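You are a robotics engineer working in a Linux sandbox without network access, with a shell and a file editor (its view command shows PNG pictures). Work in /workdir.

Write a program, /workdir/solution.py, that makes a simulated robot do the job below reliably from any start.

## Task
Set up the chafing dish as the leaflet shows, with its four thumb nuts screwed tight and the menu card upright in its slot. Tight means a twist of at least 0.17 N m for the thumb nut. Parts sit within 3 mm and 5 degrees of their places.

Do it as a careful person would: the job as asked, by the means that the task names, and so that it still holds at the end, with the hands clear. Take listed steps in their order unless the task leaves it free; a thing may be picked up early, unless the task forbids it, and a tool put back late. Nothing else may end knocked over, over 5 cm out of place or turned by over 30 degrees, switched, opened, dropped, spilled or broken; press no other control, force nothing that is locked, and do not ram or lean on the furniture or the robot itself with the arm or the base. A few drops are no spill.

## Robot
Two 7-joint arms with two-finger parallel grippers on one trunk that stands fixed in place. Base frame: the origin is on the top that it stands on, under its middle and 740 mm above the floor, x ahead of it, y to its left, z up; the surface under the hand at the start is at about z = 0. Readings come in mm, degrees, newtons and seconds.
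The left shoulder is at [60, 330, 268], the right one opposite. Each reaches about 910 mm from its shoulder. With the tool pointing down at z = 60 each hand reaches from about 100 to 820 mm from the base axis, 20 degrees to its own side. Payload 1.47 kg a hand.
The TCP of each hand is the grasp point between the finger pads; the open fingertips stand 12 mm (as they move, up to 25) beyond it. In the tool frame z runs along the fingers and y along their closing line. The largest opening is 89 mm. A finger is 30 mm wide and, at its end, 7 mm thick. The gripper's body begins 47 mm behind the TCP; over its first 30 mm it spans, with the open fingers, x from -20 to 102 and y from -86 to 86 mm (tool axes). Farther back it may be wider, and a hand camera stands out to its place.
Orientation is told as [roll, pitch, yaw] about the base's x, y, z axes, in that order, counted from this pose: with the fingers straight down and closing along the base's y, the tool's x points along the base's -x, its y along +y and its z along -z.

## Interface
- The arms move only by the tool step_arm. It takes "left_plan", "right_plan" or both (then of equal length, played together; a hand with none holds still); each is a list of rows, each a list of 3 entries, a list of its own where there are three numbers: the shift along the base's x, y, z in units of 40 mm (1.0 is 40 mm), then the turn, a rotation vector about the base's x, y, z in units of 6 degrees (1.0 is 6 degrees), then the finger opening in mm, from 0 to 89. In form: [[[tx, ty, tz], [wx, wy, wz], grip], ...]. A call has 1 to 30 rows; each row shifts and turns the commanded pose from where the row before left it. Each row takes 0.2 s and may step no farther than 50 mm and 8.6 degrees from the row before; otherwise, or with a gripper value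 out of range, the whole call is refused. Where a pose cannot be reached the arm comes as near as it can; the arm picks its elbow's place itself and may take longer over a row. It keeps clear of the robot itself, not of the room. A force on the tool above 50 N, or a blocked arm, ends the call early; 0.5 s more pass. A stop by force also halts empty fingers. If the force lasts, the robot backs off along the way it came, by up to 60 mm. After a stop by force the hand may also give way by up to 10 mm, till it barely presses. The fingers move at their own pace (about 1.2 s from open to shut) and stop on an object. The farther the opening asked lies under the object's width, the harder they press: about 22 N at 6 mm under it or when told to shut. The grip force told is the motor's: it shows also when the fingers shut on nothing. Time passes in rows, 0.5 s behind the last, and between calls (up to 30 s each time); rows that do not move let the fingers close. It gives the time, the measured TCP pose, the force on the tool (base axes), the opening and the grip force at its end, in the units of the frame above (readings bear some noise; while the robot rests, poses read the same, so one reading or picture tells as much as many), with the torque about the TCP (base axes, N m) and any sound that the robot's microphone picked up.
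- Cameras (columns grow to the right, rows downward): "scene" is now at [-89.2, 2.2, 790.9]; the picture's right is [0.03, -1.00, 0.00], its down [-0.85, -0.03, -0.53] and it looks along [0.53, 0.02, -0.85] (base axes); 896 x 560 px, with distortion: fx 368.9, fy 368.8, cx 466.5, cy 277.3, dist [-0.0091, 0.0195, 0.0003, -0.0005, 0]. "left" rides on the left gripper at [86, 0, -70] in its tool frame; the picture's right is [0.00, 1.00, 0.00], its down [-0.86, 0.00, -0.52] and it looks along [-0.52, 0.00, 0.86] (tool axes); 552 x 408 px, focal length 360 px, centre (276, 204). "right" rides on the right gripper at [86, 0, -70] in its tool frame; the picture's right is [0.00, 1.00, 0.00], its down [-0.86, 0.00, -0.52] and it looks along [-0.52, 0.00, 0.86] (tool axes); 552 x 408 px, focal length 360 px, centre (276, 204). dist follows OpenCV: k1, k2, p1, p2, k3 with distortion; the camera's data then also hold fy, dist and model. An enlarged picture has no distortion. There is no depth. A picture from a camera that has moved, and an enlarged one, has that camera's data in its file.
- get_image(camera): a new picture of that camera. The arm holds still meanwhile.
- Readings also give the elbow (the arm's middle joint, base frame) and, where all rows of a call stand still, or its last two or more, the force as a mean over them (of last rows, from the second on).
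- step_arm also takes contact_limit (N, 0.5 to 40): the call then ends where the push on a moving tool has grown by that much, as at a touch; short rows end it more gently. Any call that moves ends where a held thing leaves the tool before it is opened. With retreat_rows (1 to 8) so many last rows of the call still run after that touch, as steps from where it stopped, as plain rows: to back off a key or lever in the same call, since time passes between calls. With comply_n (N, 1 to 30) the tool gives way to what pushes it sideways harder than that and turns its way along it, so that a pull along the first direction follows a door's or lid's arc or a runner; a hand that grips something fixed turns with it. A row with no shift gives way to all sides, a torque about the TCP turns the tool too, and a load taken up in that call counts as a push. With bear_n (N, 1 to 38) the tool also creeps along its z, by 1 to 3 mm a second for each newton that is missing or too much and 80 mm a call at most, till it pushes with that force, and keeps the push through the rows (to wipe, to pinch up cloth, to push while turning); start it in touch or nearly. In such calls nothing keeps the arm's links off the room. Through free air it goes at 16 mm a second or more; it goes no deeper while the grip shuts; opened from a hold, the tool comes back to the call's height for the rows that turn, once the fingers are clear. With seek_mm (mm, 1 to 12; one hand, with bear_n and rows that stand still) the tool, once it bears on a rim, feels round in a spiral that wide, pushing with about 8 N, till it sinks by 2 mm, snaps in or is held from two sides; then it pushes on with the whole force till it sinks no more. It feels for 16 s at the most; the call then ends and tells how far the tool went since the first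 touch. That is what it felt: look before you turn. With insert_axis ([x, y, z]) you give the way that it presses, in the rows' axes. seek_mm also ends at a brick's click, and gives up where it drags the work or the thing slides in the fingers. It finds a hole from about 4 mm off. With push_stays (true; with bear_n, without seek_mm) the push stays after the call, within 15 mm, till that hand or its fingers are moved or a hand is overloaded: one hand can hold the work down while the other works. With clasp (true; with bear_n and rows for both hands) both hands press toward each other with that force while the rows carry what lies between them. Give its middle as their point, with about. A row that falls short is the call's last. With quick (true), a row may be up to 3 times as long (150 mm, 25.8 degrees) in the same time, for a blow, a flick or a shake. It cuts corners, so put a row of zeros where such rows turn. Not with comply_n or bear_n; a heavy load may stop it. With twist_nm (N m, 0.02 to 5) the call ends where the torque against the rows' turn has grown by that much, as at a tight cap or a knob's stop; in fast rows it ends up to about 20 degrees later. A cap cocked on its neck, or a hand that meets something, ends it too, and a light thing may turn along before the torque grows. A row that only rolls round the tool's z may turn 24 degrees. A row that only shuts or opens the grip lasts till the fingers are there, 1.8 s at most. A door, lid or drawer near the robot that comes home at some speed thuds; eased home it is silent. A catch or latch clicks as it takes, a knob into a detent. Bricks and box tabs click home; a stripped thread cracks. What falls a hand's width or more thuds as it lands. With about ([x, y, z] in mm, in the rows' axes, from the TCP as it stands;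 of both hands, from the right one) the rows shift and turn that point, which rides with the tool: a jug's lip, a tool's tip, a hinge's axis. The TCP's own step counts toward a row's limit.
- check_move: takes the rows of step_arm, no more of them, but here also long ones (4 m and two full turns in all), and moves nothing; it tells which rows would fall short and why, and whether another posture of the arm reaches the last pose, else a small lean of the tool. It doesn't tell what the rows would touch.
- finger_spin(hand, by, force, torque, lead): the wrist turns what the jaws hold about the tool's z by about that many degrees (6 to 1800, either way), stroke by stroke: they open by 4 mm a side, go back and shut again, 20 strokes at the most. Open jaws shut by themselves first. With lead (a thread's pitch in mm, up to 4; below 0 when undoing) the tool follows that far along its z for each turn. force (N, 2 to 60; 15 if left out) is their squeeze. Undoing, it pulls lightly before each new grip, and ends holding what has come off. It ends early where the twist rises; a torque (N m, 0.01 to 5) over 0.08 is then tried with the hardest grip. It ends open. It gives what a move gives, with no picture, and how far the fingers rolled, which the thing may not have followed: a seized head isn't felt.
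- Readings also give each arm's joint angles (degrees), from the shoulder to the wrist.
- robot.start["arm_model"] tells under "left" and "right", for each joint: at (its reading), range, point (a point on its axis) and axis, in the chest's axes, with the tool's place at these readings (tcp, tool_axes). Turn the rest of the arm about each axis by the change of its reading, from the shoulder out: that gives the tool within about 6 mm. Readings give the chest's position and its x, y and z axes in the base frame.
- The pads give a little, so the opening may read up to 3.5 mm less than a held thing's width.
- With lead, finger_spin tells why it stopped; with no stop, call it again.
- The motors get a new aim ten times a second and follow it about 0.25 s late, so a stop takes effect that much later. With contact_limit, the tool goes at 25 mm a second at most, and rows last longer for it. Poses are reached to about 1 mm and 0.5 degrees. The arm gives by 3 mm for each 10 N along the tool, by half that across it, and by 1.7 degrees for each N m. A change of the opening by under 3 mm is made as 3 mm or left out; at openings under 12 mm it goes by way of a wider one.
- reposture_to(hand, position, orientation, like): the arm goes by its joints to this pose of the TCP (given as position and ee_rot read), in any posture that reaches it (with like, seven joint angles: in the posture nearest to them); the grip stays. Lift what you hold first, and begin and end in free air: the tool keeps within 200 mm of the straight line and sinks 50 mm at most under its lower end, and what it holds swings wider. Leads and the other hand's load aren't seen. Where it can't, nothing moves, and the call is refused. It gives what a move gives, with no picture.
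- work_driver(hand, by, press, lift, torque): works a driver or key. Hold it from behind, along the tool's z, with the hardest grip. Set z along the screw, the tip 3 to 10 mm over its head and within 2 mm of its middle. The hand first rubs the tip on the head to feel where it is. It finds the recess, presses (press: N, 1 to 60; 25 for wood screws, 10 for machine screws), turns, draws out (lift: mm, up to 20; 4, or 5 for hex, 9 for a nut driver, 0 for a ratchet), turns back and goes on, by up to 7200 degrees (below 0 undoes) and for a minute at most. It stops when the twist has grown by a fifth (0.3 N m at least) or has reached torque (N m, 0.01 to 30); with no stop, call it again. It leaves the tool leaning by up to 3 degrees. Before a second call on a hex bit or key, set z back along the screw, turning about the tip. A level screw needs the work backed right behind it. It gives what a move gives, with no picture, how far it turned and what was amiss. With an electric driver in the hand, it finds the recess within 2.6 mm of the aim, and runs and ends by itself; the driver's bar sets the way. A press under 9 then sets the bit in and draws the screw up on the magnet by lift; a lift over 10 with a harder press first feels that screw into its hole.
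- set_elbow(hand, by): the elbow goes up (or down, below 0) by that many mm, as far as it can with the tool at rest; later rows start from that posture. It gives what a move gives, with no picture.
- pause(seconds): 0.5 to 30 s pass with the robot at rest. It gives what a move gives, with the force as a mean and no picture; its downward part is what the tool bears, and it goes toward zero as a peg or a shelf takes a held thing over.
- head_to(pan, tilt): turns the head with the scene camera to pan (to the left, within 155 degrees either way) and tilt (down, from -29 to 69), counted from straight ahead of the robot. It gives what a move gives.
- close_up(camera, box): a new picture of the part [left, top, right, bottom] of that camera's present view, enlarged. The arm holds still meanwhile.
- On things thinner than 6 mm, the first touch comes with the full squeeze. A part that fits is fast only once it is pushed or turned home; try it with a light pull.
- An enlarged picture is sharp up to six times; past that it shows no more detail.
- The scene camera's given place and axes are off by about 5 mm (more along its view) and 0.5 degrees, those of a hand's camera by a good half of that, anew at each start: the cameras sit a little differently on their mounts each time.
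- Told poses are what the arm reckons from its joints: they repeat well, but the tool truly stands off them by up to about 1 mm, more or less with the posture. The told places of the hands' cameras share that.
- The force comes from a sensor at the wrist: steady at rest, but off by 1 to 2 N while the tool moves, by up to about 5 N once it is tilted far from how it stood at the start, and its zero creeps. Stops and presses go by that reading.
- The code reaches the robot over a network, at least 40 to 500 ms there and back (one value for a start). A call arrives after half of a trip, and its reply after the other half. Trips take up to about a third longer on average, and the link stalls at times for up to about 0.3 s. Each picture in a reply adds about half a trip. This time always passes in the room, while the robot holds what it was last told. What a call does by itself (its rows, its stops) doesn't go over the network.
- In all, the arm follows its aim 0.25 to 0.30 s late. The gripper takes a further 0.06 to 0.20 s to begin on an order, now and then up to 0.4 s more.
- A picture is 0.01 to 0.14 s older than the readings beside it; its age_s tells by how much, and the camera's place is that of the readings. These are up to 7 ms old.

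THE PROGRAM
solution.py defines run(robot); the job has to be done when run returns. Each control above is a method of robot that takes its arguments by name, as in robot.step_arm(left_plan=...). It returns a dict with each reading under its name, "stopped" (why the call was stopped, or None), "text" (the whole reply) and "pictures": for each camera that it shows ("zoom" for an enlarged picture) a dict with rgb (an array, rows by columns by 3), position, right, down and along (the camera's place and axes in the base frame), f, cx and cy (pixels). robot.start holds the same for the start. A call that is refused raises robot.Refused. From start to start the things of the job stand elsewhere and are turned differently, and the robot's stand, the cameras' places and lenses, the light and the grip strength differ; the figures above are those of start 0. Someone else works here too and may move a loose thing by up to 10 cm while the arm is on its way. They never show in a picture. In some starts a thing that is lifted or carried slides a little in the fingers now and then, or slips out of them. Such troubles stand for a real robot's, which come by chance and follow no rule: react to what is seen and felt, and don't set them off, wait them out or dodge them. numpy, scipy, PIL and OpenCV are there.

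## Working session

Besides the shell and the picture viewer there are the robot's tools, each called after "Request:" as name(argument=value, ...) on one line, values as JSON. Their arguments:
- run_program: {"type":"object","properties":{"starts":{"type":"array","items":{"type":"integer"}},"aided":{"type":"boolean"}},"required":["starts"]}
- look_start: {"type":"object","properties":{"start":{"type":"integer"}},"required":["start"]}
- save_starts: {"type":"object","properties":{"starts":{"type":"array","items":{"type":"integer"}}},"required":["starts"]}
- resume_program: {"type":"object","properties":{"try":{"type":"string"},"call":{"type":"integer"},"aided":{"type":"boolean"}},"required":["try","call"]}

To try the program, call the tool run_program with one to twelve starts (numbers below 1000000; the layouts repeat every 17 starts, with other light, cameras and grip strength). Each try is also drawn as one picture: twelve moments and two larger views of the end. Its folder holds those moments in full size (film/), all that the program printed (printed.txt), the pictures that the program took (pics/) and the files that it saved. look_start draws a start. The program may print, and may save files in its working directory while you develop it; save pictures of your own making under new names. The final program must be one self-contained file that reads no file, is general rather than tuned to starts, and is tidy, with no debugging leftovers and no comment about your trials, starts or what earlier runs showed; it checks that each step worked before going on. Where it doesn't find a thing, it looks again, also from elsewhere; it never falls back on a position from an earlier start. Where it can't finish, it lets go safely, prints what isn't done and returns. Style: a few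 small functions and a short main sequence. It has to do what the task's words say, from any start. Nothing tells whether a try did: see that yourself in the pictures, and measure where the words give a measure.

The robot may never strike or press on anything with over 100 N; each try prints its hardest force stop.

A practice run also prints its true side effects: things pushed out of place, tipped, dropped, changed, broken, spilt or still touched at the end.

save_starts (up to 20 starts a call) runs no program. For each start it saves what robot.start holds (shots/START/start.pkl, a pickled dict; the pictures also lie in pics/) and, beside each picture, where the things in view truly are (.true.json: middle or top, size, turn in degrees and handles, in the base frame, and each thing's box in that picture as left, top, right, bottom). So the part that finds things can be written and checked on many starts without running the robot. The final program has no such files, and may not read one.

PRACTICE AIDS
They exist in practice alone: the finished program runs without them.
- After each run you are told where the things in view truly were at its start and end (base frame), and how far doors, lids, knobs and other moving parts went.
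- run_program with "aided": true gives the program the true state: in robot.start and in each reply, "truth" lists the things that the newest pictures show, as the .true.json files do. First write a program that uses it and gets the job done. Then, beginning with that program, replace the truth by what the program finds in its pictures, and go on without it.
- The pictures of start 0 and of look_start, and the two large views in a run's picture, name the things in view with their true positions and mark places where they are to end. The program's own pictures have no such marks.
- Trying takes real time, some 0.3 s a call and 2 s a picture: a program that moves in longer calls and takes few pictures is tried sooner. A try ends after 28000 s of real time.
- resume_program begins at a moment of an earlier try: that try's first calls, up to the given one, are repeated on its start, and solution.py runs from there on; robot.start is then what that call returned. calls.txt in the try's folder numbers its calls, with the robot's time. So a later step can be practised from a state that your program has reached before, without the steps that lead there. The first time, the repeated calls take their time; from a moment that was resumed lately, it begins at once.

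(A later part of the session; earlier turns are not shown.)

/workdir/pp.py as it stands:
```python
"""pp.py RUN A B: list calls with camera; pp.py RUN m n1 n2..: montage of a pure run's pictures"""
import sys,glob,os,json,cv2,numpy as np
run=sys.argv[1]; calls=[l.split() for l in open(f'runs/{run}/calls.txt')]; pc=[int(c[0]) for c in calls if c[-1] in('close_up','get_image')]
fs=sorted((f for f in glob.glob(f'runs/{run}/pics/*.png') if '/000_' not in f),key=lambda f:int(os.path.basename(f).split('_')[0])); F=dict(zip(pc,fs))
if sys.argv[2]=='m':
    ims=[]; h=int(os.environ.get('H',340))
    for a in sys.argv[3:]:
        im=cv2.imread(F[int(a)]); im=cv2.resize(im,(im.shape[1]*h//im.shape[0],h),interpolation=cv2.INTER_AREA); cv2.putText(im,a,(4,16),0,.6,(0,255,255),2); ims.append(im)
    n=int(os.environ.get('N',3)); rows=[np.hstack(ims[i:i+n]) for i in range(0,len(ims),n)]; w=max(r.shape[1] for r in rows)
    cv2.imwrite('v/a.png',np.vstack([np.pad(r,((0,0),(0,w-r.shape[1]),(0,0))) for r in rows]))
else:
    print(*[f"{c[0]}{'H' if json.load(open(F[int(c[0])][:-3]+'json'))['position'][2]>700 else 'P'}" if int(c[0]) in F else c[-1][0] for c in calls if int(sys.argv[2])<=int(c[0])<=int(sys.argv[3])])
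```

View /workdir/v/a.png

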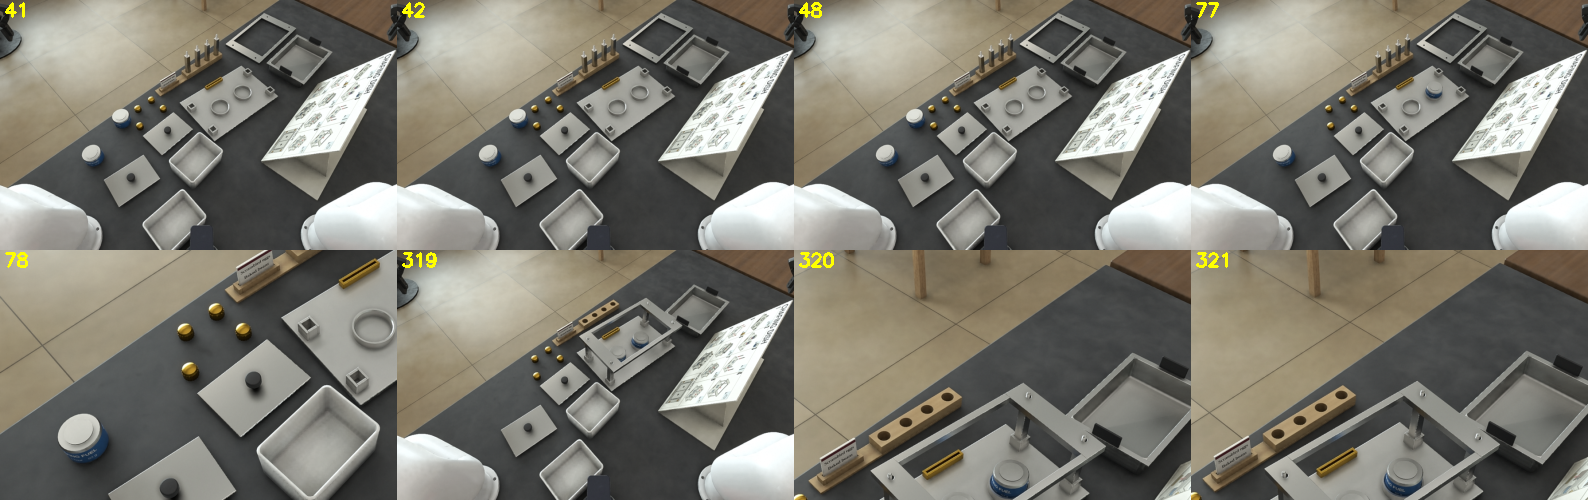

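```bash
cd /workdir && wc -l src/*.py && cat src/f_finding.py
```

```text
   76 src/a_geometry.py
  293 src/b_parts.py
  287 src/c_vision.py
  122 src/d_reach.py
  216 src/e_robot.py
  339 src/f_finding.py
  449 src/g_handling.py
  236 src/h_steps.py
   63 src/i_job.py
 2081 total
# ---------------------------------------------------------------- finding things

WORK_AREA = (30, 1050, -600, 680)
HAND_PLAY, HEAD_PLAY = [3, 3, 3, 0.4, 0.4, 0.4], [5, 5, 7, 0.5, 0.5, 0.5]   # of the cameras on their mounts
SURE = {CAN: 0.5, NUT: 0.35, RACK: 0.5, LEG: 0.45, CARD: 0.45, EASEL: 0.72, TIPPED_EASEL: 0.87}


def missing(part):
    """Notes that the part has to be looked for, and gives the trouble to raise."""
    part.lost = True
    return Trouble(f"the {part.kind.name} is not where it should be")


def is_sure(kind, found, share=1.0):
    return found.quality > max(0.35, share * SURE.get(kind, 0.6)) and found.count >= 12


def around(point, reach):
    return point[0] - reach, point[0] + reach, point[1] - reach, point[1] + reach


def within(area, point):
    return area[0] < point[0] < area[1] and area[2] < point[1] < area[3]


def area_corners(area, z=0):
    return np.array(list(product(area[:2], area[2:], [z])), float)


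def covers(part, point):
    corners, local = apply(inv(part.pose), part.corners), apply(inv(part.pose), point)
    return ((corners.min(0) < local) & (local < corners.max(0)))[:2].all()


def levelled(T, z=0):
    return pose(*T[:2, 3], z, heading(T[:3, 0]))


def move_all(parts, move):
    for part in parts:
        part.pose = move @ part.pose


def detect(cell, group, picture, area, count=1, but=()):
    """Poses on the table, clear of known things, at which the picture shows such a group of parts; the surest first."""
    kind, solids, found = group[0].kind, cell.solids(but), []
    known = [part for part in cell.parts if part not in but]
    printed = [part.corners for part in known if part.kind in EASELS]
    fits = [(fit([part.moved(T) for part in group], [picture], ROUGH, solids=solids, reach=10), T)
            for T in search(group, picture, area, 6 * count + 10, printed)]
    for result, T in sorted(fits, key=lambda pair: -pair[0].quality):
        new = group[0].moved(levelled(result.move @ T))
        shown = is_sure(kind, result) and result.count > kind.size / 6 and picture.tint(new) > kind.tint
        shown &= kind is not NUT or not blocked(new.middle[None], picture.pose[:3, 3], solids)[0]
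        if shown and not any(covers(part, new.pose[:3, 3]) or covers(new, part.pose[:3, 3]) for part in known + found):
            found.append(new)
    return [part.pose for part in found]


def refit(cell, parts, pictures, spread=ON_TABLE, axes=None, reach=6):
    """Fits the parts as one body, and takes their new poses if the pictures bear them out."""
    solids = cell.solids(but=parts)
    best = fit(parts, pictures, spread, axes, solids, 2.5)
    best = best_fit(best, parts, [EYE], 0.75, pictures, spread, axes, solids, reach)
    ring = [pose(*point) for point in circle(reach / 2.5, 0)[::6] if reach > 6]
    best = best_fit(best, parts, ring, 0.75, pictures, spread, axes, solids, 4)
    if not is_sure(parts[0].kind, best, 0.75):
        return None
    move_all(parts, best.move)
    return best


def lacking(cell, kinds=KIT):
    """Those of the kinds of which not all parts are known."""
    return [kind for kind in kinds if len(cell.of(kind)) < KIT.get(kind, 0)]


def survey(cell, picture, look, area):
    """Adds the parts of the kit that are not yet known; a nut only once a closer look bears it out."""
    for kind in lacking(cell):
        contents = IN_RACK * (kind is RACK)
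        for T in detect(cell, [Part(kind, EYE)] + contents, picture, area, KIT[kind]):
            new = Part(kind, T)
            if kind in lacking(cell) and (kind is not NUT or refit(cell, [new], [look(new.corners)], reach=4)):
                cell.parts += [new] + [Part(part.kind, T @ part.pose, new) for part in contents]


def overview(cell):
    cell.park()
    return cell.look(area_corners((120, 950, -520, 560)))


def complete(cell, kinds):
    """Sees that all parts of these kinds are known, looking from the head and then, if need be, from the hands."""
    if lacking(cell, kinds):
        survey(cell, overview(cell), cell.look, WORK_AREA)
    for arm in cell.arms:
        for y, x in product((100, 300, 500), (300, 500, 700)):
            point = np.array([x, -arm.side * y, 0])
            if lacking(cell, kinds) and (joints := arm.viewpoint(point, 450)) is not None:
                arm.travel(joints)
                survey(cell, arm.look(), arm.look, around(point, 200))
        arm.park()
    for kind in lacking(cell, kinds):
        raise Trouble(f"a {kind.name} can't be found")


def hand_views(cell, point, span, zoom=None):
    """Pictures of the point from up to three sides, by the cameras of the free hands."""
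    pictures, sides = [], [0, 120, 240]
    free = [arm for arm in cell.arms if not arm.load]
    for far, arm in product((span, span + 100), sorted(free, key=lambda arm: norm(arm.tool[:2, 3] - point[:2]))):
        for first in sides * (len(pictures) < 2):
            joints = arm.viewpoint(point, far, range(first, first + 90, 30))
            if joints is not None:
                arm.travel(joints)
                pictures.append(arm.look(zoom))
        arm.park()
    return pictures


def overlook(arm, part, facing=(0, 0, 0)):
    """A picture of the whole part from above, if possible facing this way, or else from where the hand is."""
    joints = arm.viewpoint(part.middle, 190 + part.kind.size / 2, facing=facing)
    if joints is not None:
        arm.travel(joints)
    return arm.look()


def relocate(cell, root, pictures):
    """Looks for a part, and all that is on it, that may have been moved along the table; tells whether it was found."""
    group = cell.group(root)
    upright = [part.moved(inv(root.pose)) for part in group]
    looks = FRAME if any(part.kind is FRAME for part in group) else root.kind
    for picture in pictures:
        for T in detect(cell, upright, picture, around(root.pose[:3, 3], 130), but=group):
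            move_all(group, nearest_like(looks, T, root.pose) @ inv(root.pose))
            root.lost = False
            return True
    return False


def could_lie(cell, part, known):
    """Whether the part would rest on something at its pose, and isn't a known thing, the brass slot or mere print."""
    room = Room(FURNITURE[:1] + cell.solids(but=[known]))
    if part.kind is NUT and (abs(apply(inv(cell.tray.pose @ SLOT), part.middle)) < [46, 9, 40]).all():
        return False
    return (room.clearance(np.array([frame[:3, 3] for frame, _ in part.solids] + [part.middle])) > 0
            and room.clearance(points_in(part.solids)) < 8
            and not any(covers(other, part.middle) for other in cell.parts if other.kind in EASELS)
            and all(norm(other.middle - part.middle) > 10 for other in cell.of(part.kind) if other is not known))


def likeliest(cell, part, starts, pictures):
    """The merit and the pose of the best of the fits that begin at these poses; None if none is good."""
    kind, solids, found = part.kind, cell.solids(but=[part]), []
    for start in [Part(kind, T) for T in starts]:
        result = fit([start], pictures, ANY_WAY, pose(*start.middle), solids, 3 + kind.span / 40)
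        seen = start.moved(result.move)
        tinted = any(picture.tint(seen) > kind.tint for picture in pictures)
        if tinted and is_sure(kind, result, 0.95) and could_lie(cell, seen, part):
            marks = np.mean([grain(picture, seen, solids) for picture in pictures]) if kind is NUT else 0
            found.append((result.quality + 0.035 * marks + 0.08 * (lean(seen.pose) < 6), seen.pose))
    return max(found, key=itemgetter(0), default=None)


def make_out(cell, part, point):
    """How surely and just how a part that the head sees near the point lies there; None if it is not there."""
    kind, solids = part.kind, cell.solids(but=[part])
    head = cell.look(point + oblong(1, 1, 0) * (1.6 * kind.span + 60))
    views = hand_views(cell, point, 210 + 0.6 * kind.span, point + circle(kind.span + 70, 0))
    best = likeliest(cell, part, search_anyhow(kind, [head] + views, point), views) if views else None
    if best and kind.topples > 90:
        best = likeliest(cell, part, [best[1] @ twin for twin in [EYE] + kind.twins] + tumbled(kind, best[1]), views)
    if best and kind is CAN and sum(lettering(picture, Part(CAN, best[1]), solids) for picture in [head] + views) < 0:
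        return best[0], best[1] @ CAN_UPENDED
    return best


def perches(cell, part, picture, pixel):
    """Where a part that shows at the pixel may lie: at the lowest point in view, or high up on something."""
    solids, line = cell.solids(but=[part]), picture.sightline(pixel, np.arange(10, 180, 5))
    room, line = Room(solids), line[~blocked(line, picture.pose[:3, 3], picture.fingers + solids)]
    high = [point for point in line[12:] if part.kind.size < 100 and room.clearance(point[None] - [0, 0, 20]) < 12]
    return [point for point in list(line[:1]) + high[-1:] if within(WORK_AREA, point)]


def changed_places(cell, part, picture):
    """The points, nearest to the part's last place first, at which the head sees something new of about its size."""
    changed = differences(cell.before, picture) & (picture.channels[YELLOW] > part.kind.tint)
    count, labels = cv2.connectedComponents(cv2.morphologyEx(changed.astype("u1"), cv2.MORPH_CLOSE, np.ones((13, 13))))
    points = []
    for pixels in [np.argwhere(labels == label)[:, ::-1] for label in range(1, count)]:
        extent = np.ptp(pixels, axis=0) / (part.kind.span * picture.scale(part.middle))
        if len(pixels) > 30 and norm(extent) > 0.25:
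            for piece in np.array_split(pixels[pixels[:, extent.argmax()].argsort()], min(3, int(norm(extent) + 0.8))):
                points += perches(cell, part, picture, (piece.min(0) + piece.max(0)) / 2)
    return sorted(points, key=lambda point: norm(point[:2] - part.middle[:2]))


def at_rest(cell, part, T):
    """A seen pose made exact: level if it stands on the table, with its x down if it is slim and has toppled."""
    kind = part.kind
    if kind is NUT:
        room = Room(FURNITURE[:1] + cell.solids(but=[part]))
        foot = apply(T, [[0, 0, 10]]) - [0, 0, 10 + 2.3 * norm(T[:2, 2])]
        T = shifted(T, z=next((z for z in np.arange(4, -7, -0.5) if not room.clearance(foot + [0, 0, z])), 0))
    if lean(T) < 4 and abs(T[2, 3]) < 4:
        return levelled(T)
    if lean(T) > 30 and kind.topples > 90:
        toppled = pose(*T[:3, 3], heading(T[:3, 2]), lean(T))
        return nearest_like(kind, T, toppled) if kind.period and lean(T) < 70 else toppled
    return T


def track_down(cell, part, picture):
    """The pose of a part that lies anyhow, looked for where the head's picture suggests; None if it isn't found."""
    kind, tried = part.kind, []
    flat = [] if kind in (LEG, CARD) else detect(cell, [Part(kind, EYE)], picture, WORK_AREA, but=[part])
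    points = [Part(kind, T).middle for T in flat[:1]] + changed_places(cell, part, picture)[:5]
    points.insert(len(points) if part.lost and not part.base else 0, part.middle)
    while points and len(tried) < 8:
        point = points.pop(0)
        if all(norm(point - other) > kind.span / 5 for other in tried):
            tried.append(point)
            if seen := make_out(cell, part, point):
                if seen[0] > 0.62:
                    return at_rest(cell, part, seen[1])
                points.append(Part(kind, seen[1]).middle)
    return None


def find(cell, part, picture):
    """Finds a part that has fallen or been moved, with the help of the head's picture; tells whether it was found."""
    kind = part.kind
    if kind.holds and (T := track_down(cell, part, picture)) is not None:
        move_all([other for other in cell.parts if other is part or other.base is part], T @ inv(part.pose))
        part.base, part.lost = None, False
        return True
    point = np.r_[part.pose[:2, 3], 0]
    return kind.size > 100 and not part.base and (
        relocate(cell, part, [cell.look(area_corners(around(point, 130 + kind.size / 3)))])
        or relocate(cell, part, hand_views(cell, point, 380)))


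def in_plain_view(cell, part, picture):
    """Whether other things hide but little of the part in the picture."""
    return len(picture.edges([part], cell.solids(but=[part]))[1]) > 0.7 * len(picture.edges([part])[1])


def looks_moved(cell, part, picture, changed):
    """Whether the picture has changed where the part was in plain view, and a closer look doesn't show it there."""
    pixels = picture.edges([part], cell.solids(but=[part]))[1]
    pixels = pixels[picture.inside(pixels)].astype(int)
    hidden = len(pixels) < 12 or part.base and not in_plain_view(cell, part, picture)
    if hidden or changed[pixels[:, 1], pixels[:, 0]].mean() < 0.25:
        return False
    if part.base:
        seen = fit([part], [cell.look(part.corners)], NEAR, solids=cell.solids(but=[part]))
        return not is_sure(part.kind, seen, 0.75)
    return not refit(cell, cell.group(part), [cell.look(part.corners)], reach=12)


def review(cell):
    """Sees from the head whether things still are where they were, and finds those that aren't."""
    picture, mishap = overview(cell), any(part.lost for part in cell.parts)
    changed = differences(cell.before, picture)
    for part in sorted(cell.parts, key=lambda p: (bool(p.kind.holds), not p.lost, bool(p.base), -p.kind.size)):
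        if part.lost or (mishap or part.root is not cell.tray) and looks_moved(cell, part, picture, changed):
            if not find(cell, part, picture) and part.lost:
                if part.kind is not NUT:
                    raise Trouble(f"the {part.kind.name} can't be found")
                cell.parts.remove(part)
    if not mishap:
        cell.before = picture


def calibrate(arm):
    """Finds how the hand's camera truly sits, from views of the tray from all sides; tells whether that went well."""
    cell, tray, pictures, seen = arm.cell, arm.cell.tray, [], []
    cell.park(but=arm)
    for first, x, span in ((0, 0, 330), (90, 90, 200), (180, 0, 330), (270, -90, 200)):
        joints = arm.viewpoint(apply(tray.pose, [x, -11, 12]), span, range(first, first + 90, 30))
        if joints is not None:
            arm.travel(joints)
            pictures.append(arm.look())
            if not (refit(cell, [tray], pictures[-1:], ROUGH, reach=15) or not seen and relocate(cell, tray, pictures)):
                return False
            seen.append(tray.pose)
            tray.pose = levelled(np.mean(seen, axis=0))
    if len(seen) < 2:
        return False
    for reach in (16, 6):
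        found = fit([tray], pictures, [5, 5, 0.1, 0.02, 0.02, 2], None, cell.solids([tray]), reach, HAND_PLAY)
        tray.pose = levelled(found.move @ tray.pose)
    if found.quality > 0.65:
        arm.mount = found.mount
    return arm.mount is not EYE


def calibrate_head(cell):
    """Finds how the head's camera truly sits, from the tray as the hands have seen it; tells whether that went well."""
    picture, tray = overview(cell), cell.tray
    for T in search([Part(TRAY, EYE)], picture, around(tray.middle, 80), 3):
        seen, true = apply(inv(picture.told), [Part(TRAY, T).middle, tray.middle])
        picture.pose = picture.told @ from_twist(np.r_[0, 0, 0, np.degrees(np.cross(seen, true) / (seen @ true))])
        for reach in (12, 5):
            found = fit([tray], [picture], FIXED, reach=reach, mount_spread=HEAD_PLAY)
        if found.quality > 0.6:
            cell.mount, cell.before = found.mount, picture
            return True
    return False


def note_easel(cell, picture):
    """Notes the leaflet's easel, if it is on the table, as a thing to keep clear of."""
    cell.parts += [Part(kind, T) for kind in EASELS for T in detect(cell, [Part(kind, EYE)], picture, WORK_AREA)][:1]


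def get_ready(cell):
    """Finds all the parts and calibrates the cameras on the tray."""
    for arm in cell.arms:
        arm.slide(shifted(arm.tool, z=430 - arm.tool[2, 3]), pace=35)
    cell.call("head_to", pan=0, tilt=52)
    cell.head = cell.call("get_image", camera="scene")["pictures"]["scene"]
    note_easel(cell, overview(cell))
    complete(cell, [TRAY])
    for _ in range(4):
        if all(arm.mount is not EYE or calibrate(arm) for arm in cell.arms) and calibrate_head(cell):
            break
        find(cell, cell.tray, overview(cell))
    else:
        raise Trouble("the cameras can't be calibrated on the burner tray")
    cell.parts = cell.of(TRAY)
    note_easel(cell, cell.before)
    complete(cell, [kind for kind in KIT if kind is not NUT])
    cell.spots = [part.moved(EYE) for part in cell.parts if part.kind not in (TRAY, RACK) and not part.base]
```

```bash
cd /workdir && cat src/h_steps.py
```

```text
# ---------------------------------------------------------------- the steps

TIGHT = 0.27
LOOSE_FITS = (PAN, DISH, LID)                       # their seats don't centre them
SHIFTS = [point[:2] for far in (30, 50, 70) for point in circle(far, 0)[::3]]


def loose_parts(cell, kind):
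    return [part for part in cell.of(kind) if part.root is not cell.tray]


def draw_nearer(cell, part, seat):
    """Slides a large part to where it is easier to take; for the frame, the pan is slid out of its way first."""
    if part.kind is FRAME and bother(cell, part, seat) > 120:
        for pan in loose_parts(cell, PAN):
            ease(cell, pan, SHIFTS, lambda: 2 * max(0, 80 - gap_between(pan.solids, part.solids)))
    if ease(cell, part, SHIFTS, lambda: bother(cell, part, seat)):
        review(cell)


def fetch(cell, seat):
    """Takes up a part for the seat, one that has fallen on other things first; tells which arm has it."""
    complete(cell, [seat.kind])
    for part in loose_parts(cell, seat.kind):
        if part.kind.size > 200 and part.pose[2, 3] < 1:
            draw_nearer(cell, part, seat)
    for _ in range(6):
        loose = loose_parts(cell, seat.kind)
        astray = [part for part in loose if not part.base and (part.pose[2, 3] > 1 or lean(part.pose) > 1)]
        for parts in filter(None, [[part] for part in astray] + [[part for part in loose if part not in astray]]):
            plan = plan_move(cell, parts, seat.pose, seat.rise)
            if plan:
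                pick(plan)
                return plan.arm
            if relay(cell, parts[0], seat):
                review(cell)
                break
        else:
            break
    for part in loose_parts(cell, seat.kind)[:1]:
        part.lost = True
    raise Trouble(f"no {seat.kind.name} can be brought to its place")


def lies_in(part, seat, slack, tilt=4, high=3):
    """Whether the part lies in the seat: within `slack` sideways, twice as many degrees turned, `tilt` and `high`."""
    miss = inv(nearest_like(part.kind, seat.pose, part.pose)) @ part.pose
    return (norm(miss[:2, 3]) < slack and abs(miss[2, 3]) < high and lean(miss) < tilt
            and abs(heading(miss[:3, 0])) < 2 * slack)


def note_seated(part, seat):
    """Notes the part as seated; one that fits loosely is taken to be where it was seen."""
    goal = nearest_like(part.kind, seat.pose, part.pose)
    part.pose = levelled(part.pose, goal[2, 3]) if part.kind in LOOSE_FITS else goal
    part.base, part.lost = seat.base, False


def gauge(cell, part, picture):
    """Measures in one picture just how the tray, the frame and a part on them lie to each other."""
    stand = cell.group(cell.tray)
    for body in [[part]] + [[one for one in stand if one.kind in kinds] for kinds in ((FRAME, NUT), (TRAY, CAN))]:
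        refit(cell, body, [picture], STILL, reach=2)


def inspect(arm, seat, part):
    """Sees that the part has gone into its seat, and just where it sits."""
    cell, part.pose, part.base = arm.cell, nearest_like(part.kind, seat.pose, part.pose), None
    picture = overlook(arm, part, cell.tray.pose[:3, 1]) if part.kind.size > 100 else arm.look()
    sight(arm, picture, seat.pose[2, 3])
    pictures = [arm.look(part.corners) if part.kind is NUT else picture] + head_views(cell, part)
    found = refit(cell, [part], pictures, [2, 2, 0.5, 0.3, 0.3, 2])
    if not (found and lies_in(part, seat, 6) and (found.quality > 0.6 or part.kind in (CAN, LEG, NUT))):
        raise missing(part)
    if part.kind in LOOSE_FITS:
        part.pose = levelled(part.pose, seat.pose[2, 3])
        gauge(cell, part, picture)


def centre(cell, seat, part):
    """Slides a part that fits loosely till it is near both the middle of its seat and its place on the tray."""
    x, _, z = (inv(cell.tray.pose) @ seat.pose)[:3, 3]
    seats = seat, replace(seat, base=cell.tray, local=pose(53 * round(x / 53), 0, z))
    while part.nudges < 5 and not all(lies_in(part, one, 1.4 + 0.2 * part.nudges) for one in seats):
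        part.nudges += 1
        goal = levelled(sum(nearest_like(part.kind, one.pose, part.pose) for one in seats) / 2, part.pose[2, 3])
        plan = plan_drag(cell, part, goal)
        if plan:
            cell.park(but=plan.arm)
            drag(plan, goal)
            inspect(plan.arm, seat, part)


def put_part(cell, seat):
    part = next((part for part in loose_parts(cell, seat.kind) if lies_in(part, seat, 6, 2.5)), None)
    if not part:
        arm = fetch(cell, seat)
        part = arm.load
        deliver(arm, seat)
        part.lost = True
        withdraw(arm)
        inspect(arm, seat, part)
    if part.kind in LOOSE_FITS:
        centre(cell, seat, part)
    note_seated(part, seat)


def spin_tight(arm, seat):
    """Spins the nut between the fingers down its stud till it is tight, unwinding the wrist for each go."""
    upright, unwound = seat.pose @ from_above(0, 0, 5, 0, 24.5)[4].grasp, min(UNWOUND, arm.side * arm.joints[6])
    for _ in range(6):
        back, level = arm.side * arm.joints[6] - unwound, max(arm.tool[2, 3], upright[2, 3])
        for _ in range(2 if back > 15 else 0):
            glide(arm, pose(*seat.pose[:2, 3], level, heading(-arm.tool[:3, 0]) + back / 2) @ DOWN)
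        reply = arm.order("finger_spin", hand=arm.name, by=1080, force=15, torque=TIGHT, lead=1)
        arm.opening = arm.gap
        if "torque asked" in (reply["stopped"] or ""):
            return
    raise Trouble("the thumb nut doesn't get tight")


def put_nut(cell, seat):
    start = Seat(NUT, seat.base, seat.local @ pose(z=6), 3, 2.2)
    nut, arm = next((nut for nut in loose_parts(cell, NUT) if lies_in(nut, start, 8, 10, 8)), None), None
    if not nut:
        arm = fetch(cell, start)
        nut = arm.load
        deliver(arm, start)
        arm.load, nut.lost = None, True
        if lean(arm.tool @ DOWN) > 3:
            withdraw(arm)
            arm.park()
            arm = None
    if not arm:
        nut.pose = levelled(start.pose, np.clip(nut.pose[2, 3], seat.pose[2, 3], start.pose[2, 3]))
        upright = [hold for hold in NUT.holds if lean(hold.grasp @ DOWN) < 1]
        plan = plan_move(cell, [nut], nut.pose, RISE, upright, False)
        if not plan:
            raise Trouble("the thumb nut can't be reached from straight above")
        approach(plan)
        arm = plan.arm
    spin_tight(arm, seat)
    withdraw(arm)
    inspect(arm, seat, nut)
    note_seated(nut, seat)


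def beside_slot(cell, y, z, gap):
    """Brings a hand to the slot's side of the stand, the fingers' narrow sides at y and their tips at z on the tray."""
    ways = []
    for arm, tilt in product(cell.arms, range(-28, 9, 4)):
        local = pose(0, y, z, 90, tilt) @ DOWN @ pose(x=15.5, z=-fingertip(gap))
        way = arm.access(cell.tray.pose @ local, gap, 60, arm.room())
        if way:
            ways.append((way.cost + abs(tilt) + 10 * arm.parked, arm, local, way.joints))
    if not ways:
        raise Trouble("the slot's side of the stand can't be reached")
    _, arm, local, joints = min(ways, key=itemgetter(0))
    cell.park(but=arm)
    arm.travel(joints)
    arm.stay(gap=gap)
    sight(arm, arm.look(), 0)
    glide(arm, cell.tray.pose @ local, contact_limit=4)
    return arm


def along_tray(arm, x=0, y=0, z=0):
    return shifted(arm.tool, *arm.cell.tray.pose[:3, :3] @ [x, y, z])


def leaning_seat(cell):
    """The cost and the seat of wedging the card in its slot, leaning out for the hand to clear the frame."""
    ways = []
    for angle in (15, 17, 19):
        sunk = (4.8 - 4 * np.cos(np.radians(angle))) / np.sin(np.radians(angle))
        local = SLOT @ pose(y=-2.4, z=12, roll=angle) @ pose(y=2, z=-sunk)
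        seat = Seat(CARD, cell.tray, shifted(local, y=0.7), sunk, 1)
        ways.append((bother(cell, cell.of(CARD)[0], seat) + angle, seat))
    return min(ways, key=itemgetter(0))


def set_tray(cell):
    """Draws the empty tray nearer by its rings if its slot would be hard to reach with the frame on."""
    def cost():
        cell.parts.append(Part(FRAME, cell.tray.pose @ pose(z=112)))
        price = leaning_seat(cell)[0]
        cell.parts.pop()
        return price

    if cost() > 70:
        ease(cell, cell.tray, [38 * cell.tray.pose[:2, 1]], cost)


def wedge(arm, seat):
    """Lowers the leaning card into the slot's mouth."""
    if lower(arm, seat.pose[2, 3], 3) > seat.slack:
        arm.slide(along_tray(arm, y=-2), pace=0.5, bear_n=3, **PRESS)


def stand_up(arm):
    """Pushes the leaning card upright and then down; tells whether it has gone to the slot's bottom."""
    arm.slide(along_tray(arm, y=21), pace=1.5, contact_limit=3)
    for y, z in ((-5, 0), (0, 25), (18, 0)):
        glide(arm, along_tray(arm, 0, y, z))
    arm.slide(along_tray(arm, z=-22), pace=2, contact_limit=4)
    return arm.tool[2, 3] - fingertip(arm.opening) < 70


def jog(arm):
    """Nudges the card, which stands between the open fingers, off either end of its slot."""
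    ends = [along_tray(arm, x) for x in (-11.5, 11.5, 0)]
    for T in ends:
        arm.slide(T, pace=1.5, contact_limit=2)


def put_card(cell, seat):
    """Leans the card into the slot's mouth, as the frame leaves the hand no room over it, then pushes it upright."""
    card = cell.of(CARD)[0]
    if not lies_in(card, seat, 15, 30, 15):
        leaning = leaning_seat(cell)[1]
        arm = fetch(cell, leaning)
        deliver(arm, leaning, wedge)
        card.lost = True
        withdraw(arm)
    if not lies_in(card, seat, 3, 4, 2):
        arm = beside_slot(cell, -126, 60, 20)
        card.pose, card.lost = seat.pose, True
        if not stand_up(arm):
            withdraw(arm)
            arm = beside_slot(cell, -99, 31, 89)
            jog(arm)
        withdraw(arm)
        inspect(arm, seat, card)
    note_seated(card, seat)
```

```bash
cd /workdir && export OMP_NUM_THREADS=1 && python pp.py 049_start268 670 745; cat src/i_job.py
```

```text
s s s r 674P 675H r s 678H r s 681P s 683P s s 686P s r r 690P 691P 692H s 694P 695P 696H s s s s s s s r s 706P s s s s s s s s s 716P 717H r s 720H 721H r 723P r 725P r r 728P r s r s 733P s 735P s 737P r s 740H 741H r r 744P r
# ---------------------------------------------------------------- the job

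def steps(cell):
    """The seats of each of the leaflet's steps, in its order."""
    tray, frame, pan = cell.tray, cell.of(FRAME)[0], cell.of(PAN)[0]
    yield [Seat(CAN, tray, pose(x, 0, 12), 12, 6) for x in (-55, 55)]
    yield [Seat(LEG, tray, pose(x, y, 12), 22, 5) for x, y in SOCKETS]
    yield [Seat(FRAME, tray, pose(z=112), 21, 7)]
    yield [Seat(NUT, frame, pose(x, y, 12), 9, 7.5) for x, y in SOCKETS]
    yield [Seat(PAN, frame, pose(z=-31), 43, 12)]
    yield [Seat(DISH, pan, pose(x, 0, 4), 66, 11) for x in (-53, 53)]
    yield [Seat(LID, pan, inv(pan.pose) @ dish.pose @ pose(z=56.5), 8, 3.5) for dish in cell.of(DISH)]
    yield [Seat(CARD, tray, SLOT, 12, 2)]


def open_seats(cell):
    """The seats that are not yet filled, in the leaflet's order and the farthest first."""
    for seats in steps(cell):
        for seat in sorted(seats, key=lambda seat: -norm(seat.pose[:2, 3])):
            if not any(part.base is seat.base and distance(part.pose, seat.pose) < 10 for part in cell.of(seat.kind)):
                yield seat


def persist(cell, step, *arguments):
    """Does a step, starting afresh after each mishap; tells whether it got done."""
    for _ in range(7):
        try:
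            clear_hands(cell)
            review(cell)
            step(cell, *arguments)
            return True
        except Trouble as trouble:
            print(f"Trying again: {trouble}")
    return False


def fill(cell, seat):
    if not persist(cell, {NUT: put_nut, CARD: put_card}.get(seat.kind, put_part), seat):
        raise Trouble(f"the {seat.kind.name} doesn't get into its place")


def put_back_easel(cell):
    """Slides the easel back to where it first stood if something has shoved it away."""
    for easel, first in product(cell.of(EASEL), cell.spots):
        way = (first.pose - easel.pose)[:2, 3]
        if first.kind is EASEL and norm(way) > 45:
            persist(cell, ease, easel, [way, 0.7 * way], lambda: distance(easel.pose, first.pose))


def run(robot):
    cell = Cell(robot)
    try:
        get_ready(cell)
        persist(cell, set_tray)
        while seat := next(open_seats(cell), None):
            fill(cell, seat)
            put_back_easel(cell)
    except Trouble as trouble:
        print(f"Giving up: {trouble}")
        left = [seat.kind for seat in open_seats(cell)] if cell.spots else [CAN, LEG, FRAME, NUT, PAN, DISH, LID, CARD]
        print("Not in place:", ", ".join(kind.name for kind in left))
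    with suppress(Trouble):
        clear_hands(cell)
```

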